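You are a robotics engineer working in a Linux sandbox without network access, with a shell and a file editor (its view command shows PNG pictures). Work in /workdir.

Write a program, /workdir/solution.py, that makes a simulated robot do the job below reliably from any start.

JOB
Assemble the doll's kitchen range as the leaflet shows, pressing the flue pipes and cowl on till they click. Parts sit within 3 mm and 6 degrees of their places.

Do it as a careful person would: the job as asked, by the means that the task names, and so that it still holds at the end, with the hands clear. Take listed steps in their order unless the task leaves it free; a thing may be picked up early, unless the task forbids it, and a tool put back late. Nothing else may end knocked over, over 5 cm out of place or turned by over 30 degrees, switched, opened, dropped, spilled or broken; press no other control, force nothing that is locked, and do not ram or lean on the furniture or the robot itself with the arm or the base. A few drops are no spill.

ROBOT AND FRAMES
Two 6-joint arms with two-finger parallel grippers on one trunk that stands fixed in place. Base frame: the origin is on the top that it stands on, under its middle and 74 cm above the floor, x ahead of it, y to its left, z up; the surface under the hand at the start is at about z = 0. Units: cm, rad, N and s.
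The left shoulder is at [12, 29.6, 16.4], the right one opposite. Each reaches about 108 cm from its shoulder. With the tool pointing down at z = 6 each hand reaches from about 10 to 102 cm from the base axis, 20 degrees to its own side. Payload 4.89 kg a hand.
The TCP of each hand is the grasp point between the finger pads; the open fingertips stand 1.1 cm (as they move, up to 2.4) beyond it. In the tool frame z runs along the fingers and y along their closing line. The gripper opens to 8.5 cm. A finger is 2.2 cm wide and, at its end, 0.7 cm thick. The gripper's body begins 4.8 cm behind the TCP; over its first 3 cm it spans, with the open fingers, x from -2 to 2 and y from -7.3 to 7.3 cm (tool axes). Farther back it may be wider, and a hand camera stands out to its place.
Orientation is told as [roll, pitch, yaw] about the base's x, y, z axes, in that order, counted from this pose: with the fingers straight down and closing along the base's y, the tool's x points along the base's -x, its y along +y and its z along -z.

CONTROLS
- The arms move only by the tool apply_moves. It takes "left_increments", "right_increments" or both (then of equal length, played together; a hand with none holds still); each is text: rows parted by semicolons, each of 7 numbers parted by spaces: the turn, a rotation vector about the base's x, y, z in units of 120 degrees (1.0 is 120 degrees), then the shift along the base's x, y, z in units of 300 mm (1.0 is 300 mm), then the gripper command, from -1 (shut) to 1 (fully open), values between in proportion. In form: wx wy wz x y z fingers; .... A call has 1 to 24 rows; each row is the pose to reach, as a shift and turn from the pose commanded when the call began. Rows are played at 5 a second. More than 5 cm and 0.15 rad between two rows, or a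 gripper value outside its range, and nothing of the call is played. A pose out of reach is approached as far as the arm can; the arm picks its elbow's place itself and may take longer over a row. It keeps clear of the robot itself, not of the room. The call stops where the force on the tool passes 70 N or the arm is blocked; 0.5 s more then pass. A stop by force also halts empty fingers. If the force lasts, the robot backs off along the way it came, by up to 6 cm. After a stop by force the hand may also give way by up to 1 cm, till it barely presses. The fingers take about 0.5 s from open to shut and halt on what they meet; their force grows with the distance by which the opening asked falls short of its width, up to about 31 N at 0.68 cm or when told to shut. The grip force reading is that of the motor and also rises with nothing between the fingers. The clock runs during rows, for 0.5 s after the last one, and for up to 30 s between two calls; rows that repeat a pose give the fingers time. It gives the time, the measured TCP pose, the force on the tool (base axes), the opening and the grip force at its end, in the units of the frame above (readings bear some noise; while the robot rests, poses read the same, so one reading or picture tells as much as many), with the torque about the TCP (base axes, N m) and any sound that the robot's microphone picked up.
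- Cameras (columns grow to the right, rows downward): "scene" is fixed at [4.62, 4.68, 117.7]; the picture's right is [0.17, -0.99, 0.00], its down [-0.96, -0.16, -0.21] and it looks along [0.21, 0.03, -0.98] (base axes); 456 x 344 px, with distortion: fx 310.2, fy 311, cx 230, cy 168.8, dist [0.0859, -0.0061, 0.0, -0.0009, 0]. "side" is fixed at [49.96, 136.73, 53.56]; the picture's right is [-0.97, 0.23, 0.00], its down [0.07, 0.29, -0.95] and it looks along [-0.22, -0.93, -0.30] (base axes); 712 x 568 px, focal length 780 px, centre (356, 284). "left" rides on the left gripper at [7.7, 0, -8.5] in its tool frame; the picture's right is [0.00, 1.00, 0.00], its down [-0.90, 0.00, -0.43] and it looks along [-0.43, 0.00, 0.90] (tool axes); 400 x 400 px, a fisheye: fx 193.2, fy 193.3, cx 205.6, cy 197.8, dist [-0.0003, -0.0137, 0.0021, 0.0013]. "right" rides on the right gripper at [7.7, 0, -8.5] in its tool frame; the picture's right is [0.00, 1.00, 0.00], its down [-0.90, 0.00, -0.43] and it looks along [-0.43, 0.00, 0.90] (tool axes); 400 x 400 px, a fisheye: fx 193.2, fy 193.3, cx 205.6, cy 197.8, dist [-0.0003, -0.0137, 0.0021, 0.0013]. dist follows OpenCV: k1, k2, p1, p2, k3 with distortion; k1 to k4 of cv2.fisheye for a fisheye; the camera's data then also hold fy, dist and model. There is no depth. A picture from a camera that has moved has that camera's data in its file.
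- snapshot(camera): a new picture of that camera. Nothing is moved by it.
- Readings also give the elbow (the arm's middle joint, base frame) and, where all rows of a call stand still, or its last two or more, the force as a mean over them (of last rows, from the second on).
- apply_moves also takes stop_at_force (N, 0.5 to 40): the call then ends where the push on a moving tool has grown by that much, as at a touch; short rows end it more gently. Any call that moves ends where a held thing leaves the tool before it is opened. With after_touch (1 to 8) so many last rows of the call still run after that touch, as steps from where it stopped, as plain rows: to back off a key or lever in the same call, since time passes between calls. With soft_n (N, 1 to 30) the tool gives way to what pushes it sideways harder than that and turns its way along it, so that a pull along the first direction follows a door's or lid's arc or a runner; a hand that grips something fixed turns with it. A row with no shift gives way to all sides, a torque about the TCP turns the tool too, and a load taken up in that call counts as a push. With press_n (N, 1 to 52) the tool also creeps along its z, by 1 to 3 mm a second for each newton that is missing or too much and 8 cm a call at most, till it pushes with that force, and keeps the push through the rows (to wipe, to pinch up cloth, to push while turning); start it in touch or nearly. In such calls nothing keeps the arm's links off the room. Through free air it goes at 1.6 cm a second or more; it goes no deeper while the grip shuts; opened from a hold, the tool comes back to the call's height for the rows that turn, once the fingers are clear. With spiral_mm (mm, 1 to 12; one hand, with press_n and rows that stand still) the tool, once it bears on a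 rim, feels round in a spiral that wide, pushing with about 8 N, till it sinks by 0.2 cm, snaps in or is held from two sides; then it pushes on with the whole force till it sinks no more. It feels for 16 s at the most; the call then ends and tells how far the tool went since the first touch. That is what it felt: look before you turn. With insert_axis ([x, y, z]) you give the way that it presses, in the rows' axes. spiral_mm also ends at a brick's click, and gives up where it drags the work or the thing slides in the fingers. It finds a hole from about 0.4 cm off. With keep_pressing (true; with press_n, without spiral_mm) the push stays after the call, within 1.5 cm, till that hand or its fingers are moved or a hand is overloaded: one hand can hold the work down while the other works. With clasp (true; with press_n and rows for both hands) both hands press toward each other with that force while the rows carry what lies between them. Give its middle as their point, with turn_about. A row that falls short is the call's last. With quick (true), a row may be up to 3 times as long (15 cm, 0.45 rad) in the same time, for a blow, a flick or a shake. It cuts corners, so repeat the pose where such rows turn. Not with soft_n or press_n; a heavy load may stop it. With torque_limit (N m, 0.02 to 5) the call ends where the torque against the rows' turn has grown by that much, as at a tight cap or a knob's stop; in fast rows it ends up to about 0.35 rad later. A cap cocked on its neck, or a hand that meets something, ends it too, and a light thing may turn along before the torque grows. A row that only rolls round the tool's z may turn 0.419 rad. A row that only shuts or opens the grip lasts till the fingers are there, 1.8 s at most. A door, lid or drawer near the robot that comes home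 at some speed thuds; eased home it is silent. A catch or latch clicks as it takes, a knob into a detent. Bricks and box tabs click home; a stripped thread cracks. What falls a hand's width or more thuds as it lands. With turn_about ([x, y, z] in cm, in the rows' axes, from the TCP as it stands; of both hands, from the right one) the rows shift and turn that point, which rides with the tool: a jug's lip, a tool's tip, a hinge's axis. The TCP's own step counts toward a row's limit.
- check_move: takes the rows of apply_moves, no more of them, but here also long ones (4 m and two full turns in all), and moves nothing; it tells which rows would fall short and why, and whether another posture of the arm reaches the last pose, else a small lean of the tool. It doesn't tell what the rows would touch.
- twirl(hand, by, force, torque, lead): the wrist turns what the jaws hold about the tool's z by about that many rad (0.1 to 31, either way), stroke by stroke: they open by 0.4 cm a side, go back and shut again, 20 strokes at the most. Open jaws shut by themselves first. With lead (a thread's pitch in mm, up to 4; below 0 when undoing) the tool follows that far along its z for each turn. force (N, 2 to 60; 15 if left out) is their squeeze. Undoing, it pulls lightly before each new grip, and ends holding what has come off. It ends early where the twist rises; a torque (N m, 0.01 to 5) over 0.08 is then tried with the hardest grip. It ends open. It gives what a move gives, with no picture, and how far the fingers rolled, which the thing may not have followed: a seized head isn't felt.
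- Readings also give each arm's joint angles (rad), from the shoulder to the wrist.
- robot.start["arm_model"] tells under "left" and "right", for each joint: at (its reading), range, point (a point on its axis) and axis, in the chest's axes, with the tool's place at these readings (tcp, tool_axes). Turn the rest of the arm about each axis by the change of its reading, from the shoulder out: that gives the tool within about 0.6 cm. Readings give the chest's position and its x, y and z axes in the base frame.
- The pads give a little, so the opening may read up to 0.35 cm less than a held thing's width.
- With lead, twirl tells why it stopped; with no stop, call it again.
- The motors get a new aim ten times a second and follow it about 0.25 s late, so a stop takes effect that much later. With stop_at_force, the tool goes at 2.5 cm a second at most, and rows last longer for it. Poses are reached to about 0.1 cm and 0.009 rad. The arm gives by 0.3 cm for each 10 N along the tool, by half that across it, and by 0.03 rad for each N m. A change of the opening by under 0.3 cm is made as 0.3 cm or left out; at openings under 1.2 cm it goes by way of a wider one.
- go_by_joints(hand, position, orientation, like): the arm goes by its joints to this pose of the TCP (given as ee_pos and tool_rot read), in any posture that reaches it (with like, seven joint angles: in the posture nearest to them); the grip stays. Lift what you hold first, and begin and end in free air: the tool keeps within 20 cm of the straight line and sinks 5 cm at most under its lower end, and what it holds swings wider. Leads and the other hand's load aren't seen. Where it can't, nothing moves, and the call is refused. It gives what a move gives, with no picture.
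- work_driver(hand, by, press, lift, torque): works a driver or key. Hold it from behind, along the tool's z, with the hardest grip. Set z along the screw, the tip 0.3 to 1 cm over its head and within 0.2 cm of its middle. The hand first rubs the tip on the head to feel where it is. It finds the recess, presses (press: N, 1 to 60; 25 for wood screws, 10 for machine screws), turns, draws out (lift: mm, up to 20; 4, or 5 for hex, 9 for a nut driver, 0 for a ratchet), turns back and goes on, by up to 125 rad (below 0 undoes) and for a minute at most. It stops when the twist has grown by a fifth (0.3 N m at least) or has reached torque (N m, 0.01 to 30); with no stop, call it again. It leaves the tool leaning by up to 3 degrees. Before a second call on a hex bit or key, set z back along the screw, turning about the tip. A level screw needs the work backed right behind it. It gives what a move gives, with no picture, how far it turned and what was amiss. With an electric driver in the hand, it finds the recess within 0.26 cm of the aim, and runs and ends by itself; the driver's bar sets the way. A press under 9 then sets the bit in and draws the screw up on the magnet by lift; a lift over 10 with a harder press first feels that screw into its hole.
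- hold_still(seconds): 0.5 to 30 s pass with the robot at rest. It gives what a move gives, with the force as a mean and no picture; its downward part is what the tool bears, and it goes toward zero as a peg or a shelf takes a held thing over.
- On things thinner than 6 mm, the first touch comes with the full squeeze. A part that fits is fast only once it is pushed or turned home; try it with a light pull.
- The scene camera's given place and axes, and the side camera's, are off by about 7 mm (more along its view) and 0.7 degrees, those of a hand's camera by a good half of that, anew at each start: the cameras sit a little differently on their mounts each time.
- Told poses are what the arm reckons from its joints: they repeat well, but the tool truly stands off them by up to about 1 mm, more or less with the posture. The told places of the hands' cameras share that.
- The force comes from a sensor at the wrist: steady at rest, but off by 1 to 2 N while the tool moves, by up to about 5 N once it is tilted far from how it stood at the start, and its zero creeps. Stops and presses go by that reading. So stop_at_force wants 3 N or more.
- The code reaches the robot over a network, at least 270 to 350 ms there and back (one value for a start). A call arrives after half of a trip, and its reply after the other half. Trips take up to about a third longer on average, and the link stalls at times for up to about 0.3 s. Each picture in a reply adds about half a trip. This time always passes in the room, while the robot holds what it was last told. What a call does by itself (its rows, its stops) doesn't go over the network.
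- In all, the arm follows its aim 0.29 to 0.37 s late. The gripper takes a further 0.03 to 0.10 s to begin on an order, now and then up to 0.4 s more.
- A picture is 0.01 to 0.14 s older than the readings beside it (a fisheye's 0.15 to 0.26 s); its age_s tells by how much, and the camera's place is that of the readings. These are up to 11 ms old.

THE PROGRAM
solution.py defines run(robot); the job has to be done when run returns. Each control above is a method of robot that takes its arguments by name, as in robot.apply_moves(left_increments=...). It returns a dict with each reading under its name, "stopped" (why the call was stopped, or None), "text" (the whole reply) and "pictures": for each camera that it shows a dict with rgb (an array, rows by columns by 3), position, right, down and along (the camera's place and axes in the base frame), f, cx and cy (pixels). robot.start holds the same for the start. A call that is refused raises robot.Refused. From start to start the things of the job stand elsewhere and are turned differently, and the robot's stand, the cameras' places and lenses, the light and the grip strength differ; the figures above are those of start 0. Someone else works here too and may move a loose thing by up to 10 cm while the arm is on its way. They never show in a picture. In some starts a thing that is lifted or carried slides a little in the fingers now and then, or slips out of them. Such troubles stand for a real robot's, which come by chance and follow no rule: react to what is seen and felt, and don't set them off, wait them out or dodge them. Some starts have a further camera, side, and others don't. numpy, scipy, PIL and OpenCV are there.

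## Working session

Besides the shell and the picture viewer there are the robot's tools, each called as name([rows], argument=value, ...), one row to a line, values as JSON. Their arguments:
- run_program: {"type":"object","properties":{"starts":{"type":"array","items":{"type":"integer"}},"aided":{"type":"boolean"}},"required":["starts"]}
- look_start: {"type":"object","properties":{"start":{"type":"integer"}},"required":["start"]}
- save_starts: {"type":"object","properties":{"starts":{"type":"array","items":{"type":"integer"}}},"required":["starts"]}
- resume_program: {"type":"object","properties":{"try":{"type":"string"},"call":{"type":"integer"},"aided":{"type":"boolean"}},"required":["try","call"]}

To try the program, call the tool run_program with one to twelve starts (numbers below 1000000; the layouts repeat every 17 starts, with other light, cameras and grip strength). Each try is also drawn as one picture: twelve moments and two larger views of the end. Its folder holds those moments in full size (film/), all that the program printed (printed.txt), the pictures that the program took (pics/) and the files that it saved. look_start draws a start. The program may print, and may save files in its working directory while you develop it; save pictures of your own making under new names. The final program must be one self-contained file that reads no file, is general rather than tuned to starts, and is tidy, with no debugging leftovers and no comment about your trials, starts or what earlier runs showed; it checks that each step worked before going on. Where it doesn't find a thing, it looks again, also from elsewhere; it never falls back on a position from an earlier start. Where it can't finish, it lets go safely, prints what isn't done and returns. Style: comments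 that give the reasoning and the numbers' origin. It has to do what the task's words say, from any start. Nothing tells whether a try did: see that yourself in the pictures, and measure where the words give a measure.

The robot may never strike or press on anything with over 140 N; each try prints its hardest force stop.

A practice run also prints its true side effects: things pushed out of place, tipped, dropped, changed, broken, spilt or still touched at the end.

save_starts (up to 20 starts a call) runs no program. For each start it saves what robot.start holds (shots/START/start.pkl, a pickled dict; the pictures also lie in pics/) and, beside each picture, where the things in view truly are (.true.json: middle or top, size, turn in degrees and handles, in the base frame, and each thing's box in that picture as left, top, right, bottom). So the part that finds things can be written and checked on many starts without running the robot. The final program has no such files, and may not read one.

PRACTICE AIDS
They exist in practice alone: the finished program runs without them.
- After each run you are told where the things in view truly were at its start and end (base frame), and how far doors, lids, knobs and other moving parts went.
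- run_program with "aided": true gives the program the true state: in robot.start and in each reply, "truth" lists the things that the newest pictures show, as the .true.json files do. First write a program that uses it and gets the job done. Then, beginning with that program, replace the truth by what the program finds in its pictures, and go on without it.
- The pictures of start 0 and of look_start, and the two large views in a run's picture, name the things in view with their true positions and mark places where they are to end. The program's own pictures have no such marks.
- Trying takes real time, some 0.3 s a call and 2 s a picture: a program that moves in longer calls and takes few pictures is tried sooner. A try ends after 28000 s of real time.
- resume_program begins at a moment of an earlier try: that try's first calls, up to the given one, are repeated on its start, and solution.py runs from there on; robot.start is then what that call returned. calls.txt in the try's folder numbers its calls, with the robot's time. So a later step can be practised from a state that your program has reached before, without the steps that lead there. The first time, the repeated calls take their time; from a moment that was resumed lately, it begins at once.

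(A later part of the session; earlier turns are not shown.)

```bash
cd /workdir; cat src/10_maths.py src/20_shapes.py src/30_models.py
```

```text
import itertools
from dataclasses import dataclass, replace
from functools import cached_property, lru_cache

import cv2
import numpy as np
from scipy import ndimage
from scipy.optimize import linear_sum_assignment
from scipy.spatial import ConvexHull
from scipy.spatial.transform import Rotation

# --------------------------------------------------------------------------
# Rigid motions. Lengths are in cm, poses are 4 x 4 matrices.
# --------------------------------------------------------------------------

X, Y, Z = np.eye(3)
DOWN = np.diag([-1.0, 1.0, -1.0])  # tool axes at roll = pitch = yaw = 0


def unit(v):
    v = np.asarray(v, float)
    return v / np.maximum(np.linalg.norm(v, axis=-1, keepdims=True), 1e-12)


def cross(u, v):
    return np.array([u[1] * v[2] - u[2] * v[1], u[2] * v[0] - u[0] * v[2], u[0] * v[1] - u[1] * v[0]])


def turn(vector):
    """Rotation matrix of a rotation vector in rad."""
    return cv2.Rodrigues(np.asarray(vector, float))[0]


def about(axis, degrees):
    return turn(unit(axis) * np.radians(degrees))


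def turn_vector(matrix):
    return Rotation.from_matrix(matrix[:3, :3]).as_rotvec()


def pose(position=(0, 0, 0), rotation=np.eye(3)):
    matrix = np.eye(4)
    matrix[:3, :3], matrix[:3, 3] = rotation, position
    return matrix


def inverse(a):
    return pose(-a[:3, :3].T @ a[:3, 3], a[:3, :3].T)


def apply(a, points):
    return np.asarray(points, float) @ a[:3, :3].T + a[:3, 3]


def shifted(a, shift):
    return pose(a[:3, 3] + shift, a[:3, :3])


def turned(a, rotation, centre):
    """Pose a, turned about a point that is given in the outer frame."""
    return pose(centre + rotation @ (a[:3, 3] - centre), rotation @ a[:3, :3])


def gap(a, b):
    """Distance in cm and angle in degrees between two poses."""
    cosine = (np.trace(a[:3, :3].T @ b[:3, :3]) - 1) / 2
    return np.linalg.norm(a[:3, 3] - b[:3, 3]), np.degrees(np.arccos(np.clip(cosine, -1, 1)))


def between(a, b, share):
    rotation = turn(share * turn_vector(b[:3, :3] @ a[:3, :3].T)) @ a[:3, :3]
    return pose(a[:3, 3] + share * (b[:3, 3] - a[:3, 3]), rotation)


def twist(a, b, centre):
    """The shift of a point and the turn about it that take pose a to pose b."""
    return np.concatenate([apply(b, centre) - apply(a, centre), turn_vector(b[:3, :3] @ a[:3, :3].T)])


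def twisted(a, change, centre):
    return shifted(turned(a, turn(change[3:]), apply(a, centre)), change[:3])


def angle(u, v):
    return np.degrees(np.arccos(np.clip(unit(u) @ unit(v), -1, 1)))


def swing(u, v):
    """The shortest rotation that takes direction u to direction v."""
    axis = cross(u, v)
    return about(axis if np.linalg.norm(axis) > 1e-9 else cross(u, [0.6, 0.8, 0.1]), angle(u, v))


# --------------------------------------------------------------------------
# Shapes: unions of boxes and cones, less holes. They give the edges that a
# camera would see, the colour along each ray and the distance to a point.
# --------------------------------------------------------------------------

class Box:
    def __init__(self, xs, ys, zs, paint, at=np.eye(4)):
        corners = np.sort(np.array([xs, ys, zs], float), axis=1)
        self.at = at @ pose(corners.mean(axis=1))
        self.half = (corners[:, 1] - corners[:, 0]) / 2
        self.paint = paint

    def span(self, eye, rays):
        """Where the rays enter and leave the solid."""
        rays = np.where(np.abs(rays) < 1e-9, 1e-9, rays)
        middle, reach = -eye / rays, self.half / np.abs(rays)
        near, far = middle - reach, middle + reach
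        return (np.maximum(np.maximum(near[:, 0], near[:, 1]), near[:, 2]),
                np.minimum(np.minimum(far[:, 0], far[:, 1]), far[:, 2]))

    def normals(self, points):
        return np.eye(3)[np.argmax(np.abs(points) - self.half, axis=1)] * np.sign(points)

    def distance(self, points):
        out = np.abs(points) - self.half
        return np.linalg.norm(np.maximum(out, 0), axis=-1) + np.minimum(out.max(axis=-1), 0)

    def creases(self, step):
        points, tangents = [], []
        for axis in range(3):
            along = spread(self.half[axis], step)
            for signs in itertools.product((-1, 1), repeat=2):
                line = np.tile(np.insert(signs, axis, 0) * self.half, (len(along), 1))
                line[:, axis] = along
                points.append(line)
                tangents.append(np.tile(np.eye(3)[axis], (len(along), 1)))
        return np.vstack(points), np.vstack(tangents)

    def limbs(self, eye, step):
        return np.zeros((0, 3)), np.zeros((0, 3))


class Cone:
    def __init__(self, zs, radii, paint, at=np.eye(4)):
        self.at = at @ pose([0, 0, (zs[0] + zs[1]) / 2])
        self.radius = (radii[0] + radii[1]) / 2
        self.slope = (radii[1] - radii[0]) / (zs[1] - zs[0])
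        self.half = np.array([max(radii), max(radii), abs(zs[1] - zs[0]) / 2])
        self.paint = paint

    def span(self, eye, rays):
        rise = np.where(np.abs(rays[:, 2]) < 1e-9, 1e-9, rays[:, 2])
        middle, reach = -eye[2] / rise, self.half[2] / np.abs(rise)
        radius, growth = self.radius + self.slope * eye[2], self.slope * rise
        a = rays[:, 0] ** 2 + rays[:, 1] ** 2 - growth ** 2 + 1e-12
        b = rays[:, :2] @ eye[:2] - radius * growth
        square = b ** 2 - a * (eye[:2] @ eye[:2] - radius ** 2)
        root = np.sqrt(np.maximum(square, 0)) / np.abs(a)
        first, second = -b / a - root, -b / a + root
        # A ray that is steeper than the cone's side stays in it to one end.
        near = np.where(a > 0, first, np.where(growth > 0, second, -np.inf))
        far = np.where(a > 0, second, np.where(growth > 0, np.inf, first))
        far = np.where((square < 0) & (a > 0), -np.inf, far)
        return np.maximum(near, middle - reach), np.minimum(far, middle + reach)

    def outside(self, points):
        side = np.hypot(points[..., 0], points[..., 1]) - self.radius - self.slope * points[..., 2]
        return side / np.hypot(1, self.slope), np.abs(points[..., 2]) - self.half[2]

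    def normals(self, points):
        side, end = self.outside(points)
        outward = unit(unit(points * [1, 1, 0]) - self.slope * Z)
        return np.where((side > end)[:, None], outward, np.sign(points[:, 2:]) * Z)

    def distance(self, points):
        side, end = self.outside(points)
        return np.hypot(np.maximum(side, 0), np.maximum(end, 0)) + np.minimum(np.maximum(side, end), 0)

    def creases(self, step):
        points, tangents = [], []
        for z in (-self.half[2], self.half[2]):
            radius = self.radius + self.slope * z
            angles = spread(np.pi, step / max(radius, step))
            ring = np.column_stack([np.cos(angles), np.sin(angles), 0 * angles])
            points.append(radius * ring + z * Z)
            tangents.append(np.cross(Z, ring))
        return np.vstack(points), np.vstack(tangents)

    def limbs(self, eye, step):
        """The two lines along which the side turns away from the eye."""
        cosine = (self.radius + self.slope * eye[2]) / max(np.hypot(eye[0], eye[1]), 1e-9)
        z = spread(self.half[2], step / np.hypot(1, self.slope))[:, None]
        points, tangents = [], []
        for sign in (-1, 1):
            bearing = np.arctan2(eye[1], eye[0]) + sign * np.arccos(np.clip(cosine, -1, 1))
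            outward = np.array([np.cos(bearing), np.sin(bearing), 0])
            points.append((self.radius + self.slope * z) * outward + z * Z)
            tangents.append(np.tile(unit(self.slope * outward + Z), (len(z), 1)))
        return np.vstack(points), np.vstack(tangents)


def spread(half, step):
    """Evenly spaced values in -half..half, about a step apart."""
    count = max(1, int(2 * half / step + 0.487))
    return ((np.arange(count) + 0.5) / count * 2 - 1) * half


def lathe(profile, paint, at=np.eye(4)):
    """Cones through a list of (height, radius) about the z axis."""
    return [Cone((a[0], b[0]), (a[1], b[1]), paint, at)
            for a, b in zip(profile, profile[1:]) if b[0] != a[0]]


def wire(points, radius, paint):
    """Rods from point to point."""
    points = np.array(points, float)
    return [Cone((0, np.linalg.norm(b - a)), (radius, radius), paint, pose(a, swing(Z, b - a)))
            for a, b in zip(points, points[1:])]


class Shape:
    def __init__(self, solids, holes=(), step=0.16):
        self.solids, self.holes, self.step = list(solids), list(holes), step
        self.members = self.solids + self.holes
        self.into = [inverse(s.at) for s in self.members]
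        self.paints = np.array([s.paint for s in self.members])
        creases = [s.creases(step) for s in self.members]
        self.points = np.vstack([apply(s.at, c[0]) for s, c in zip(self.members, creases)])
        self.tangents = np.vstack([c[1] @ s.at[:3, :3].T for s, c in zip(self.members, creases)])
        self.skin = self.points[np.abs(self.distance(self.points)) < 0.005]
        self.low, self.high = self.skin.min(axis=0), self.skin.max(axis=0)
        self.centre = (self.low + self.high) / 2
        self.radius = np.linalg.norm(self.skin - self.centre, axis=1).max() + step

    def distance(self, points):
        each = [s.distance(apply(into, points)) for s, into in zip(self.members, self.into)]
        result = np.min(each[:len(self.solids)], axis=0)
        for hole in each[len(self.solids):]:
            result = np.maximum(result, -hole)
        return result

    def edges(self, eye):
        points, tangents = [self.points], [self.tangents]
        for solid, into in zip(self.members, self.into):
            if isinstance(solid, Cone):
                p, t = solid.limbs(apply(into, eye), self.step)
                points.append(apply(solid.at, p))
                tangents.append(t @ solid.at[:3, :3].T)
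        return np.vstack(points), np.vstack(tangents)

    def cast(self, eye, rays):
        """Depth of the first hit along each unit ray, and the member hit."""
        spans = [s.span(apply(into, eye), rays @ s.at[:3, :3]) for s, into in zip(self.members, self.into)]
        count = len(self.solids)
        near, far = np.array([s[0] for s in spans[:count]]), np.array([s[1] for s in spans[:count]])
        member = np.repeat(np.arange(count)[:, None], len(rays), axis=1)
        for index, (enter, leave) in enumerate(spans[count:], count):
            within = (near > enter) & (near < leave)
            near, member = np.where(within, leave, near), np.where(within, index, member)
        near = np.where((near < far) & (near > 0), near, np.inf)
        first, columns = np.argmin(near, axis=0), np.arange(len(rays))
        return near[first, columns], member[first, columns]

    def normals(self, points, member):
        result = np.zeros_like(points)
        for index in np.unique(member):
            solid, chosen = self.members[index], member == index
            sign = 1 if index < len(self.solids) else -1
            result[chosen] = sign * solid.normals(apply(self.into[index], points[chosen])) @ solid.at[:3, :3].T
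        return result
# --------------------------------------------------------------------------
# The kit and the workplace, as measured in the hand cameras' pictures.
# The range's frame: origin under the middle of its body on the board's top,
# x to its back, y to the left (the fire box's side), z up.
# --------------------------------------------------------------------------

BOARD_TOP = 0.9
FLOOR, LEDGE, WALL_TOP, HOB_TOP = 2.8, 4.6, 8.4, 9.0  # heights in the range
FIRE_Y, OVEN_Y, INSIDE_X, GROOVE_X = 3.7, -2.4, 0.24, -2.41  # middles in the range
HOLE_X, HOLE_Y, FLUE_X = -0.71, 4.1, 2.14  # places on the hob
FORWARD = about(Y, -90)  # takes z to the range's front


def range_shape():
    tall = (FLOOR, WALL_TOP)
    solids = [Box((-6.2, 4.3), (-9, 9), (0, 1.17), "slate"),
              Box((-2.8, 2.8), (-6.2, 6.2), (2.4, FLOOR), "green"),
              Box((-4.2, -2.8), (1.75, 5.7), (2.4, FLOOR), "green"),  # apron
              Box((-2.8, -2.02), (1.5, 5.9), (4.35, LEDGE), "green"),  # sill
              Box((2.5, 2.8), (-6.2, 6.2), tall, "green")]
    solids += [Box((-2.8, 2.8), ys, tall, "green") for ys in ((-6.2, -5.9), (1.1, 1.5), (5.9, 6.2))]
    for ys in ((-5.9, -5.5), (0.7, 1.1), (1.5, 1.9), (5.5, 5.9)):  # lips of the grooves
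        solids += [Box(xs, ys, tall, "green") for xs in ((-2.8, -2.62), (-2.2, -2.02))]
    solids += [Box((-2.02, 2.5), ys, (FLOOR, LEDGE), "black") for ys in ((1.5, 1.9), (5.5, 5.9))]
    rim = pose([INSIDE_X, OVEN_Y, FLOOR])
    for s in (-1, 1):
        solids += [Box((1.25 * s, 1.65 * s), (-2.57, 2.57), (0, 0.3), "black", rim),
                   Box((-1.25, 1.25), (2.17 * s, 2.57 * s), (0, 0.3), "black", rim)]
    return Shape(solids, step=0.2)


RANGE = range_shape()
BOARD = Shape([Box((-7.7, 24.3), (-39, 39), (-BOARD_TOP, 0), "board")], step=1.0)
# Two slotted holders and two pegs are fixed on the board.
SLOT_DEPTH = 1.2


def holder(x, y, width, length, slot):
    """Four walls round a slot that is 0.42 wide."""
    return Shape([Box(xs, ys, (0, SLOT_DEPTH), "wood", pose([x, y, 0], about(Z, a))) for a in (0, 180)
                  for xs, ys in (((0.21, width / 2), (-length / 2, length / 2)), ((-0.21, 0.21), (slot / 2, length / 2)))])


HOLDERS = {holder(4.8, 23, 1.7, 5.6, 4.4): 4.4, holder(12.3, 25, 1.86, 8.05, 7): 7}  # with their slots' lengths
FIXTURES = [*HOLDERS, *(Shape([Cone((0, 0.85), (0.42, 0.42), "wood", pose([4.8, y, 0]))]) for y in (-22.5, -29.5))]
# The leaflet leans back by 36 degrees behind the board; this is the room it may take.
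LEAFLET = Shape([Box((0, 20), (-32, 27), (0, 34), "paper", pose([24.3, 0, -BOARD_TOP], about(Y, 36)))], step=4)
# In the base frame: the walls, the shelf over the table's back, and the feet of the mast and the arms.
ROOM = Shape([Box((72, 90), (-80, 100), (0, 120), "wall"), Box((-60, 90), (-80, -61.5), (0, 120), "wall"),
              Box((45, 90), (-80, 100), (68, 120), "wall")], step=20)
MAST = Shape([Cone((0, 4.8), (5.3, 5.3), "robot"), Cone((4.8, 9), (4.6, 3.4), "robot"),
              Box((-7, 7), (-2.8, 2.8), (8.5, 12), "robot")], step=0.5)
FEET = [Shape([Cone((0, 3), (8.3, 8.3), "robot", pose([6, y, 0]))], step=0.5) for y in (-42, 42)]


# Where a pinch's middle may lie on the pad, from its end and from its middle line, and what that costs.
BITES = ((0.8, 0, 0), (0.55, 0, 0.3), (0.55, 0.5, 0.6), (0.55, -0.5, 0.6), (0.3, 0, 1), (0.35, 0.75, 1.3), (0.35, -0.75, 1.3))


@dataclass
class Pinch:
    """Two opposite faces that the pads can take: their middle, the closing
    line and the width. Round or sloping faces let the pads climb off."""
    point: tuple
    axis: np.ndarray
    width: float
    room: float = 1.0  # how much wider the jaws open on their way to it
    cost: float = 0.0
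    short: float = 0.0  # the fingers are in the way for so much of the way in


@dataclass(eq=False)
class Part:
    name: str
    shape: Shape
    seat: tuple  # where the middle of its underside ends, in the range
    order: int  # in how many turns about its z it looks the same
    pinches: list
    travel: float  # the straight way in, from where it first comes close
    play: float  # how far it may be off to the side on that way
    wires: list = ()  # thin handles on a round body; only they tell how it is turned
    out: tuple = (0, 0, 1)  # the way in, reversed
    tipped: tuple = (0, 0)  # degrees and height at which it is let go, where no finger fits behind it
    clicks: bool = False
    push: tuple = None  # where the shut fingertips are when they push it home
    host: str = None  # the part that it is centred on, if not the range

    def __post_init__(self):
        self.turns = [pose(rotation=about(Z, 360 * i / self.order)) for i in range(self.order)]
        self.plain = replace(self, order=ROUND, wires=()) if self.wires else self
        if self.wires:
            self.shape = Shape(self.shape.solids + self.wires, self.shape.holes)

    def let_go(self, pinch):
        """The pose in the range at which the fingers leave it."""
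        degrees, height = self.tipped
        at = turned(np.eye(4), about(Y, -degrees), self.shape.low * X)
        return shifted(at, np.add(self.seat, height * Z + pinch.short * np.array(self.out)))


ROUND = 24


def knob(at, scale):
    profile = [(0, 0.16), (0.43, 0.16), (0.43, 0.4), (0.9, 0.4), (1.03, 0.24)]
    return lathe(np.array(profile) * scale, "brass", pose(at, FORWARD))


def door(name, width, height, knob_y, seat):
    shape = Shape([Box((-0.15, 0.15), (-width / 2, width / 2), (0, height), "cream"),
                   *knob((-0.15, knob_y, height / 2), (1, 1))])
    pinches = [Pinch((-0.8, knob_y, height / 2), Y, 0.8, 1.2, 1.0, height - 1.3),  # face up: by its knob
               Pinch((0, 0.6 - width / 2, height / 2), Z, height),  # face down: by its ends, where the knob props it up
               Pinch((0, 1.7 - width / 2, height / 2), Z, height, 0.7, 1.0),
               Pinch((0, 0, height - 0.3), X, 0.3, 1.4),  # upright: by its faces
               Pinch((0, -0.9, height - 0.4), X, 0.3, 1.4, 0.3, 0.5),  # on its side: by its faces, nearer to the upper corner
               Pinch((0, 0.45 - width / 2, height - 0.45), X, 0.3, 1.4, 1.5, 1.5)]
    return Part(name, shape, seat, 1, pinches, height, 0.06, push=(0, 0, height))


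def pipe(name, length, paint, height):
    profile = [(0, 0.82), (0.72, 0.82), (0.72, 0.75), (length - 0.3, 0.75), (length - 0.3, 0.81), (length, 0.81)]
    shape = Shape(lathe(profile, paint) + pin(pose([0, 0, length])), [Cone((-0.003, 1), (0.52, 0.52), paint)])
    pinches = [Pinch((0, 0, z), Y, 1.5, 1.0, abs(z - 0.6 * length) / 3) for z in np.arange(length - 0.9, 0.8, -0.9)]
    return Part(name, shape, (FLUE_X, 0, height), ROUND, pinches, 1.0, 0.15,
                clicks=True, push=(0, 0, length + 0.96), host="hob")


def pin(at):
    return lathe([(0, 0.48), (0.72, 0.48), (0.96, 0.31)], "silver", at)


def kit():
    bars = [Box((c - 0.2, c + 0.2), (-1.8, 1.8), (0, 0.3), "black", pose(rotation=about(Z, a)))
            for c in (-0.96, 0, 0.96) for a in (0, 90)]
    walls = [Box((1.8, 2.1), (-2.1, 2.1), (0, 1.3), "black", pose(rotation=about(Z, a))) for a in range(0, 360, 90)]
    tin = [Box((-1, 1), (-1.5, 1.5), (1.37, 1.92), "loaf"), Box((-0.64, 0.64), (-1.87, 1.87), (1.37, 1.92), "loaf"),
           Box((-1.15, 1.15), (-2.07, 2.07), (0, 1.37), "silver")]
    pan = Shape([Box((0.3, 4.8), (-1.26, 1.26), (0, 0.3), "black"), Box((-0.23, 0), (-1.72, 1.72), (0, 1.78), "cream"),
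                 *(Box(xs, (-1.26, 1.26), (0, 1.3), "black") for xs in ((0, 0.3), (4.8, 5.1))),
                 *(Box((0, 5.1), (1.26 * s, 1.55 * s), (0, 1.3), "black") for s in (-1, 1)),
                 *knob((-0.23, 0, 0.87), (1.32, 1.17))])
    hob = Shape([Box((-2.9, 2.9), (-6.6, 6.6), (0.47, 1.07), "black"), *pin(pose([FLUE_X, 0, 1.07])),
                 *(Box((-1.88, 2.4), (5.5 * s, 5.78 * s), (0, 0.47), "black") for s in (-1, 1))],
                [Cone((0.467, 1.073), (1.3, 1.3), "black", pose([HOLE_X, HOLE_Y * s, 0])) for s in (-1, 0, 1)])
    cowl = Shape(lathe([(0, 0.81), (1.2, 0.81), (1.2, 1.15), (1.38, 1.15), (2.08, 0.18)], "black"),
                 [Cone((-0.003, 1), (0.52, 0.52), "black")])
    pot = Shape(lathe([(0, 1.1), (0.4, 1.1), (0.4, 1.4), (0.6, 1.55), (2.6, 1.55)], "copper"),
                [Cone((0.7, 2.603), (1.35, 1.35), "lining")])
    handle = np.array([(-0.39, 1.55, 2.19), (-0.39, 1.88, 2.19), (0.39, 1.88, 2.19), (0.39, 1.55, 2.19)])
    cover = lathe([(0, 1.08), (0.4, 1.08), (0.4, 1.55), (0.62, 1.55), (0.72, 0.37), (1.23, 0.37),
                   (1.23, 0.6), (2.0, 0.6), (2.15, 0.42)], "silver")
    lid = (lathe([(0, 1.2), (0.5, 1.2), (0.5, 1.55), (0.7, 1.55), (1.08, 0.3)], "copper")
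           + lathe([(1.08, 0.3), (1.28, 0.3), (1.28, 0.49), (1.9, 0.49)], "black"))
    kettle = lathe([(0, 1.05), (0.35, 1.05), (0.35, 1.35), (0.85, 1.57), (1.73, 1.57), (2.33, 1.29), (2.75, 0.2)], "blue")
    spout = wire([(0, -1.55, 1.4), (0, -2.02, 1.82), (0, -2.19, 2.43)], 0.17, "blue")
    bow = wire([(0, 1.1 * np.cos(a), 2.4 + 1.51 * np.sin(a)) for a in np.linspace(0, np.pi, 7)], 0.14, "black")
    return [  # in the leaflet's order; within a step, the oven door and the pot go first, to have room for the fingers
        Part("grate", Shape(bars + walls), (INSIDE_X, FIRE_Y, LEDGE), 4,
             [Pinch((-1.95, 0, 1.0), X, 0.3, 1.0), Pinch((0, 0, 0.65), X, 4.2, 1.0, 2.0)], 3.8, 0.1),
        Part("loaf tin", Shape(tin), (INSIDE_X, OVEN_Y, FLOOR), 2,
             [Pinch((0, 0, 1.15), X, 2.3), Pinch((0, 0, 0.9), Y, 4.14, 1.0, 1.0)], 6.0, 0.1, tipped=(20, 0.03)),
        Part("coal", Shape(lathe([(0, 1.62), (0.92, 1.62), (1.36, 1.3), (1.7, 0.72)], "coal")),
             (INSIDE_X, FIRE_Y, LEDGE + 0.3), ROUND, [Pinch((0, 0, 0.8), X, 3.2)], 3.0, 0.2, tipped=(25, 0.9)),
        Part("ash pan", pan, (-2.8, FIRE_Y, FLOOR), 1,
             [Pinch((-0.12, 0, 1.2), Y, 3.44, short=1.9), Pinch((-1.2, 0, 0.87), Y, 0.93, 1.2, 1.0, short=0.8),
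              Pinch((3.8, 0, 0.95), Y, 3.1, 0.8, 0.5), *(Pinch((2.5, y, 1.0), Y, 0.3, 1.0, 1.0) for y in (-1.4, 1.4))],
             5.1, 0.2, out=(-1, 0, 0), push=(-2.7, 0, 0.45)),
        door("oven door", 6.85, 5.58, -2.35, (GROOVE_X, OVEN_Y, FLOOR)),
        door("fire door", 4.26, 3.78, -1.2, (GROOVE_X, FIRE_Y, LEDGE)),
        Part("hob", hob, (0, 0, WALL_TOP - 0.47), 1, [Pinch((0, 0, 0.85), X, 5.8)], 0.5, 0.1),
        pipe("long pipe", 5.2, "black", HOB_TOP),
        pipe("brass pipe", 2.76, "brass", HOB_TOP + 5.2),
        Part("cowl", cowl, (FLUE_X, 0, HOB_TOP + 7.96), ROUND, [Pinch((0, 0, 1.28), Y, 2.3)], 1.0, 0.15,
             clicks=True, push=(0, 0, 2.08), host="hob"),
        Part("pot", pot, (HOLE_X, 0, HOB_TOP - 0.4), 2,
             [Pinch((0, 0, 1.9), Y, 3.1, 1.5), *(Pinch((0, 0, 1.6), about(Z, a) @ X, 3.1, 1.0, 1.0) for a in (-25, 0, 25))], 0.5, 0.15,
             wire(handle, 0.06, "brass") + wire(handle * [1, -1, 1], 0.06, "brass"), host="hob"),
        Part("cover", Shape(cover), (HOLE_X, HOLE_Y, HOB_TOP - 0.4), ROUND, [Pinch((0, 0, 1.65), Y, 1.2)], 0.5, 0.15, host="hob"),
        Part("kettle", Shape(kettle), (HOLE_X, -HOLE_Y, HOB_TOP - 0.4), 1,
             [Pinch((0, 0, 1.4), X, 3.15), *(Pinch((0, 0, 1.4), about(Z, a) @ X, 3.15, 1.0, 0.3) for a in (-30, 30))],
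             0.5, 0.15, spout + bow, host="hob"),
        Part("lid", Shape(lid), (HOLE_X, 0, HOB_TOP + 1.7), ROUND, [Pinch((0, 0, 1.62), Y, 0.98)], 0.5, 0.12, host="pot"),
    ]
```

```bash
cd /workdir; cat src/40_robot.py src/50_space.py
```

```text
# --------------------------------------------------------------------------
# The robot: its hands, its arms and the calls that move them.
# --------------------------------------------------------------------------

class Trouble(Exception):
    """A step went wrong in a way that a new look and a new try may mend."""


WIDE = 8.52  # the jaws' full opening
MOUNT = pose([7.68, 0, -8.45], np.array([[0, 1, 0], [-0.9028, 0, -0.43], [-0.43, 0, 0.9028]]).T)


def finger_tip(opening):
    """How far the fingertips stand beyond the TCP: they swing on links of 5.75 cm."""
    return np.sqrt(5.749 ** 2 - (opening / 2 - 0.57) ** 2) - 3.3


def finger_links(opening):
    """The three links behind the finger on the +y side, as ends in (y, z), and their half width in x."""
    h, joint = opening / 2, finger_tip(opening) - 4.45
    elbow = (h + 2.35, joint - 0.35)
    return [((h + 1.3, joint + 0.25), elbow, 1.3), ((1.27, -7.8), (h + 0.75, joint), 1.95),
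            ((h + 2.5, joint - 0.65), (5.5 + 0.17 * h, -6.35 - 0.55 * h), 1.3)]


@lru_cache(maxsize=None)
def hand_shape(opening):
    """The hand in its tool frame. The steps on a finger's back were found by touch."""
    solids = [Box((-2, 2), (-3.6, 3.6), (-7.8, -4.8), "robot"), Cone((-16, -7.8), (4.2, 4.2), "robot"),
              Box((-5.6, -3), (-2, 2), (-11, -7), "robot"), Box((-1.4, 1.4), (-1.4, 1.4), (-2.7, -0.1), "robot", MOUNT)]
    for side in (np.eye(4), pose(rotation=about(Z, 180))):
        tip = side @ pose([0, opening / 2, finger_tip(opening)])
        solids += [Box((-1.1, 1.1), (0, 0.68), (-3.75, 0), "robot", tip),
                   Box((-0.75, 0.75), (0.68, 1.08), (-3.9, -0.55), "robot", tip),
                   Box((-0.75, 0.75), (1.08, 1.38), (-3.9, -0.85), "robot", tip)]
        for a, b, half in finger_links(opening):
            a, b = np.array([0, *a]), np.array([0, *b])
            solids.append(Box((-half, half), (-0.55, 0.55), (-0.45, np.linalg.norm(b - a) + 0.45), "robot",
                              side @ pose(a, about(X, np.degrees(np.arctan2(a[1] - b[1], b[2] - a[2]))))))
    return Shape(solids, step=0.25)


def beads(a, b, count, radius):
    """A row of balls, each as x, y, z and radius."""
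    share = np.linspace(0, 1, count)[:, None]
    return np.column_stack([np.asarray(a) * (1 - share) + np.asarray(b) * share, np.full(count, radius)])


def moved_balls(a, balls):
    return np.column_stack([apply(a, balls[:, :3]), balls[:, 3]])


@lru_cache(maxsize=None)
def hand_balls(opening):
    """A rougher and slightly larger hand, for ways through the air."""
    h, tip = opening / 2, finger_tip(opening)
    balls = [beads((0, 0, -8.5), (0, 0, -14), 3, 4.0), beads((-4.3, 0, -8), (-4.3, 0, -10), 2, 2.0),
             beads((8.2, 0, -9.6), (5.5, 0, -10.8), 2, 2.1)]
    for s, x in itertools.product((-1, 1), (-0.55, 0.55)):
        balls.append(beads((x, s * (h + 0.55), tip - 0.55), (x, s * (h + 0.7), tip - 3.3), 4, 0.8))
        balls += [beads((2 * x, s * a[0], a[1]), (2 * x, s * b[0], b[1]), 3, 0.9) for a, b, _ in finger_links(opening)]
    return np.vstack(balls)


def ball_gaps(a, b):
    """Least gap between balls a (..., n, 4) and balls b (..., m, 4)."""
    squares = sum((a[..., :, None, i] - b[..., None, :, i]) ** 2 for i in range(3))
    return (np.sqrt(squares) - a[..., :, None, 3] - b[..., None, :, 3]).min(axis=(-1, -2))


# The camera mast as the controller keeps clear of it, found with check_move.
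POLE = np.vstack([beads((0, 0, 1), (0, 0, 7), 3, 3.8), beads((0, 0, 9), (-15, 0, 82), 26, 2.2)])


class Kinematics:
    """Closed-form kinematics of one arm, in the posture that it starts in.
    The lengths are those between the axes of robot.start["arm_model"]."""

    UPPER, FORE, OFFSET, WRIST, TOOL, SHOULDER = 42.5, 39.2, 13.4, 10.0, 24.2, 13.8

    def __init__(self, name, start):
        model = start["arm_model"][name]
        self.side = 1.0 if name == "right" else -1.0
        self.base = np.array(start["chest position"]) + model["point"][0]
        self.limits = np.delete(np.array(model["range"]), 2, axis=0)
        self.limits[2, 0], self.limits[4] = 0.3, (0.35, np.pi - 0.35)  # away from the stretched elbow and wrist

    def bearings(self, heading):
        cosine, sine = np.cos(heading), np.sin(heading)
        return np.array([cosine, sine, 0]), self.side * np.array([-sine, cosine, 0])

    def chain(self, q):
        ahead, across = self.bearings(self.side * q[0])

        def leaning(a):
            return np.sin(a) * ahead + np.cos(a) * Z

        elbow = self.base + self.UPPER * leaning(q[1])
        wrist = elbow + self.FORE * leaning(q[1] + q[2])
        link = leaning(q[1] + q[2] - q[3] + np.pi / 2)
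        z = np.sin(q[4]) * leaning(q[1] + q[2] - q[3] + np.pi) + np.cos(q[4]) * across
        x = turn(self.side * q[5] * z) @ -link
        position = wrist + self.OFFSET * across + self.WRIST * link + self.TOOL * z
        return pose(position, np.column_stack([x, cross(z, x), z])), across, elbow, wrist, link

    def forward(self, q):
        return self.chain(q)[0]

    def balls(self, q):
        """The tool's pose and the arm as balls: 0-2 the foot, 3-14 the shoulder
        and upper arm, 15-27 the elbow and forearm, 28-38 the wrist."""
        tool, across, elbow, wrist, link = self.chain(q)
        base, z, second = self.base, tool[:3, 2], wrist + self.OFFSET * across
        third = second + self.WRIST * link
        return tool, np.vstack([
            beads(base - 14 * Z, base + 2 * Z, 3, 6.7), beads(base + 4 * across, base + 15.8 * across, 3, 6.0),
            beads(base + self.SHOULDER * across, elbow + self.SHOULDER * across, 9, 5.3),
            beads(elbow + 2 * across, elbow + 15 * across, 3, 5.9), beads(elbow, wrist, 10, 4.3),
            beads(wrist - 2 * across, second - across, 4, 4.4), beads(second - link, third, 3, 4.6),
            beads(third - 2 * z, third + 9 * z, 4, 4.2)])

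    def solve(self, tool, margin=0.05):
        """The joint angles of a pose, or None where it is out of reach."""
        s, z = self.side, tool[:3, 2]
        third = tool[:3, 3] - self.TOOL * z - self.base
        radius = np.hypot(third[0], third[1])
        if radius < self.OFFSET + 2:
            return None
        heading = np.arctan2(third[1], third[0]) - s * np.arcsin(self.OFFSET / radius)
        ahead, across = self.bearings(heading)
        link = s * unit(cross(z, across))
        wrist = third - self.WRIST * link
        out, up = wrist @ ahead, wrist[2]
        cosine = (out ** 2 + up ** 2 - self.UPPER ** 2 - self.FORE ** 2) / (2 * self.UPPER * self.FORE)
        if abs(cosine) > 0.995:
            return None
        bend = np.arccos(cosine)
        lean = np.arctan2(out, up) - np.arctan2(self.FORE * np.sin(bend), self.UPPER + self.FORE * cosine)
        pitch = lean + bend + np.pi / 2 - np.arctan2(link @ ahead, link[2])
        pitch = (pitch - self.limits[3, 0]) % (2 * np.pi) + self.limits[3, 0]
        roll = s * np.arctan2(cross(-link, tool[:3, 0]) @ z, -link @ tool[:3, 0])
        q = np.array([s * heading, lean, bend, pitch, np.arccos(np.clip(z @ across, -1, 1)), roll])
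        return q if np.all((q > self.limits[:, 0] + margin) & (q < self.limits[:, 1] - margin)) else None


class Arm:
    # Where an arm waits while the other works: the left turns its shoulder
    # away from the parts; the right has the wall beside it and can't.
    PARKED = {"left": (-2.6, -0.2, 1.6, 1.4, np.pi / 2, 0), "right": (-0.55, -0.3, 1.75, 1.45, np.pi / 2, 0)}

    def __init__(self, robot, name):
        self.robot, self.name = robot, name
        self.kinematics = Kinematics(name, robot.start)
        self.parked = self.kinematics.forward(self.PARKED[name])
        self.parked_balls = self.balls(self.parked, WIDE)
        self.mount = MOUNT  # the camera on the tool, until it is calibrated
        self.read(robot.start)
        self.aim = self.tool  # the commanded pose, which the rows count from
        self.opening = WIDE  # as commanded
        self.load = None  # the part in the jaws and its pose in the tool frame
        self.other = None

    def read(self, reply):
        rotation = Rotation.from_euler("xyz", reply[self.name + "_tool_rot"]).as_matrix() @ DOWN
        self.tool = pose(reply[self.name + "_ee_pos"], rotation)
        self.width = reply[self.name + "_width"]
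        self.force = np.array(reply[self.name + "_ft_force"])
        self.text = reply["text"]

    def balls(self, tool, opening):
        q = self.kinematics.solve(tool, margin=-0.1)
        return np.vstack([self.kinematics.balls(q)[1], moved_balls(tool, hand_balls(round(opening, 1)))])

    def self_clearance(self, balls):
        """Room that is left before the controller would hold the arm back, for balls
        (..., n, 4) of arm and hand. The margins are those that check_move shows."""
        moving, hand = balls[..., 6:, :], balls[..., 39:, :]
        return np.min([ball_gaps(moving, self.other.parked_balls[:39]) - 3.0, ball_gaps(moving, POLE) - 0.8,
                       ball_gaps(balls[..., 32:, :], balls[..., :15, :]) - 3.2,
                       ball_gaps(hand, balls[..., 18:27, :]) - 2.5], axis=0)

    def play(self, rows, **options):
        """Moves the tool through poses. Tells whether a touch stopped it."""
        for first in range(0, len(rows), 24):
            chunk = rows[first:first + 24]
            numbers = [[*turn_vector(row[:3, :3] @ self.aim[:3, :3].T) / np.radians(120),
                        *(row[:3, 3] - self.aim[:3, 3]) / 30, 2 * self.opening / WIDE - 1] for row in chunk]
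            text = "; ".join(" ".join(f"{value:.5f}" for value in row) for row in numbers)
            reply = self.robot.apply_moves(**{self.name + "_increments": text}, **options)
            self.read(reply)
            stopped, short = reply["stopped"], "out of reach" in self.text
            self.aim = self.tool if stopped or short else chunk[-1]
            if stopped and "stop_at_force" in options and "force on the tool changed" in stopped:
                return True
            if stopped or short and gap(self.tool, chunk[-1])[0] > 0.3:
                raise Trouble(stopped or f"the {self.name} arm fell short")
        return False

    def line(self, target, step=1.5, **options):
        """Goes straight to a pose; a last row at rest lets the arm catch up."""
        distance, degrees = gap(self.aim, target)
        count = int(max(1, np.ceil(distance / step), np.ceil(degrees / 6)))
        return self.play([between(self.aim, target, i / count) for i in range(1, count + 1)] + [target], **options)

    def home_in(self, target, lead):
        """Comes to a pose over the last stretch `lead`. The joints stick and leave the tool up
        to 0.5 mm and 0.4 degrees off, so it moves on in steps, each aimed off by what was missing."""
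        self.line(shifted(target, -lead))
        for share in (1, 2 / 3, 1 / 3):
            missing = twist(self.tool, shifted(target, -share * lead), np.zeros(3))
            self.play([twisted(shifted(self.aim, lead / 3), 0.7 * missing, np.zeros(3))] * 2)
            trace(missing)

    def feel(self, direction, distance, force=4, slow=(0, 0.6)):
        """Moves until it touches, and tells whether it did. A stop comes 0.3 s late, so on
        the first and last stretch that are to be slow, rows of 1 mm keep the overshoot at 5 N."""
        stops = [0.0]
        while stops[-1] < distance:
            stops.append(min(distance, stops[-1] + (0.1 if not slow[0] <= stops[-1] <= distance - slow[1] - 0.4 else 0.4)))
        return self.play([shifted(self.aim, direction * stop) for stop in stops[1:] + stops[-1:]], stop_at_force=force)

    def set_jaws(self, opening):
        self.opening = float(np.clip(opening, 0, WIDE))
        self.play([self.aim] * 2)


# --------------------------------------------------------------------------
# Free space. An obstacle is a shape with its pose in the base frame.
# --------------------------------------------------------------------------

TABLE = Shape([Box((-10, 74), (-60, 75), (-5, 0), "table")], step=20)
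CRUISE = 5.3  # above the tallest loose part, wherever someone may have put it


def distances(obstacles, points, reach):
    """Distance from points (n, 3) to the nearest obstacle, as far as a reach."""
    result = np.full(len(points), float(reach))
    for shape, at in obstacles:
        local = (points - at[:3, 3]) @ at[:3, :3]
        near = np.all((local > shape.low - reach) & (local < shape.high + reach), axis=1)
        if near.any():
            result[near] = np.minimum(result[near], shape.distance(local[near]))
    return result


def ball_clearance(obstacles, balls):
    """Least gap to the obstacles, for balls (..., n, 4)."""
    flat = balls.reshape(-1, 4)
    return (distances(obstacles, flat[:, :3], 8) - flat[:, 3]).reshape(balls.shape[:-1]).min(axis=-1)


def is_clear(obstacles, shape, at, margin):
    """Whether a shape keeps a margin from obstacles. Solids first meet with an
    edge of one of them, so the edges of each are tried against the other."""
    skin, centre = apply(at, shape.skin), apply(at, shape.centre)
    for other, place in obstacles:
        local = apply(inverse(place), centre)
        if np.linalg.norm(local - np.clip(local, other.low, other.high)) > shape.radius + margin:
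            continue
        if distances([(other, place)], skin, margin + 0.01).min() < margin:
            return False
        if distances([(shape, at)], apply(place, other.skin), margin + 0.01).min() < margin:
            return False
    return True


def can_stand(arm, tool, opening, obstacles):
    """Whether the arm reaches a pose, clear of the robot and with its links clear of the room."""
    if arm.kinematics.solve(tool) is None:
        return False
    balls = arm.balls(tool, opening)
    return arm.self_clearance(balls) > 0 and ball_clearance(obstacles, balls[6:39]) > 1.5


def load_balls(arm):
    """The held part as small balls in the tool frame."""
    if arm.load is None:
        return np.zeros((0, 4))
    part, held = arm.load
    points = apply(held, part.shape.skin[::max(1, len(part.shape.skin) // 40)])
    return np.column_stack([points, np.full(len(points), 0.3)])


def leg(arm, a, b):
    """Closely spaced poses from a to b: straight if only the height differs, else by the joints."""
    qa, qb = arm.kinematics.solve(a, -0.1), arm.kinematics.solve(b, -0.1)
    if qa is None or qb is None:
        return None
    distance, degrees = gap(a, b)
    if degrees < 0.1 and np.linalg.norm(a[:2, 3] - b[:2, 3]) < 0.01:
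        return [between(a, b, share) for share in np.linspace(0, 1, int(distance / 0.7) + 2)]
    count = int(max(distance / 0.7, np.abs(qb - qa).max() / 0.03, abs(qb[0] - qa[0]) / 0.015)) + 2
    return [a] + [arm.kinematics.forward(q) for q in np.linspace(qa, qb, count)[1:-1]] + [b]


def is_free_way(arm, poses, obstacles):
    """The arm lags and cuts corners, so it needs 1.5 cm of room; less only near ends that have less."""
    poses = poses[:-1:2] + poses[-1:]
    if any(arm.kinematics.solve(p, 0) is None for p in poses[1:]):
        return False
    load = load_balls(arm)
    balls = np.array([np.vstack([arm.balls(p, arm.width), moved_balls(p, load)]) for p in poses])
    moves = np.diff(balls[:, 39:, :3], axis=0)
    gone, flat = (np.insert(np.cumsum(np.linalg.norm(moves[..., :n], axis=2).max(axis=1)), 0, 0) for n in (3, 2))

    def keeps(clearance, margin, slope, rise):
        """The room that is asked for grows from each end, after a first rise."""
        ramps = [clearance[end] + slope * np.maximum(abs(gone - gone[end]) - rise, abs(flat - flat[end])) for end in (0, -1)]
        return np.all(clearance >= np.minimum(margin, np.minimum(*ramps)) - 0.15)

    return (keeps((balls[:, 39:, 2] - balls[:, 39:, 3]).min(axis=1), CRUISE, 1.0, np.inf)
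            and keeps(ball_clearance(obstacles, balls[:, 6:]), 1.5, 0.3, 6)
            and keeps(arm.self_clearance(balls[:, :len(balls[0]) - len(load)]), 0.5, 0, 0))


def rows_along(poses):
    """Rows within the limits of apply_moves, shorter towards both ends of a leg."""
    rows, last = [], poses[0]
    for here, following in zip(poses[1:], poses[2:]):
        to_end = min(gap(here, end)[0] + gap(here, end)[1] / 6 for end in (poses[0], poses[-1]))
        distance, degrees = gap(last, following)
        if distance > min(4.4, 1.8 + 0.7 * to_end) or degrees > 8.2:
            rows.append(here)
            last = here
    return rows + [poses[-1]]


def find_way(arm, target, obstacles):
    """Rows to a pose: over the lowest height that is free, else by a detour."""
    start, random = arm.aim, np.random.default_rng(0)
    for attempt in range(40):
        height = min(start[2, 3], target[2, 3]) + (0, 3, 6, 10, 14, 19)[attempt % 6]
        stops = [start, *(shifted(end, Z * max(0, height - end[2, 3])) for end in (start, target)), target]
        if attempt >= 6:
            ends = [arm.kinematics.solve(p, -0.1) for p in stops[1:3]]
            if ends[0] is None or ends[1] is None:
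                continue
            middle = arm.kinematics.forward((ends[0] + ends[1]) / 2)
            middle = pose([random.uniform(20, 40), middle[1, 3] + random.uniform(-15, 15), random.uniform(16, 30)],
                          swing(middle[:3, 2], -Z) @ middle[:3, :3])
            stops.insert(2, middle)
        legs = [leg(arm, a, b) for a, b in zip(stops, stops[1:]) if max(gap(a, b)) > 0.01]
        if None not in legs and (not legs or is_free_way(arm, sum(legs, []), obstacles)):
            return sum(map(rows_along, legs), []) + [target]
    return None


def viewpoints(arm, point, distance, toward, obstacles):
    """Poses from which the hand's camera sees a point, unhidden and above the
    fingers in its picture. Those from the given direction and near the hand come first."""
    q, options = arm.kinematics.solve(arm.aim, -0.1), []
    hiding = [thing for thing in obstacles if distances([thing], point[None], 2)[0] > 1.5]
    slants = [np.eye(3)] + [about(Z, a) @ about(Y, b) for b in (15, 30, 45) for a in range(0, 360, 45)]
    for slant, roll, farther in itertools.product(slants, range(0, 360, 30), (0, 5, 12)):
        axes = swing(Z, toward) @ slant @ about(Z, roll) @ DOWN
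        eye = point - (distance + farther) * axes[:, 2]
        tool = pose(eye - axes @ arm.mount[:3, 3], axes)
        joints = arm.kinematics.solve(tool, 0.1) if axes[2, 2] < -0.45 else None
        if joints is not None:
            cost = angle(-axes[:, 2], toward) / 10 + farther / 3 + 0.5 * np.abs(joints - q).sum()
            options.append((cost, eye, tool))
    for _, eye, tool in sorted(options, key=lambda option: option[0]):
        if not can_stand(arm, tool, WIDE, obstacles):
            continue
        balls = arm.balls(tool, arm.width)
        sight = beads(point + 2.5 * unit(eye - point), eye, 16, 0.7)
        if (arm.self_clearance(balls) > 1.5 and ball_clearance(obstacles, balls[39:]) > 1.2 and ball_clearance(hiding, sight) > 0
                and ball_gaps(sight, np.vstack([balls[:28], arm.other.parked_balls[:15], POLE[3:]])) > 0.5):
            yield tool
```

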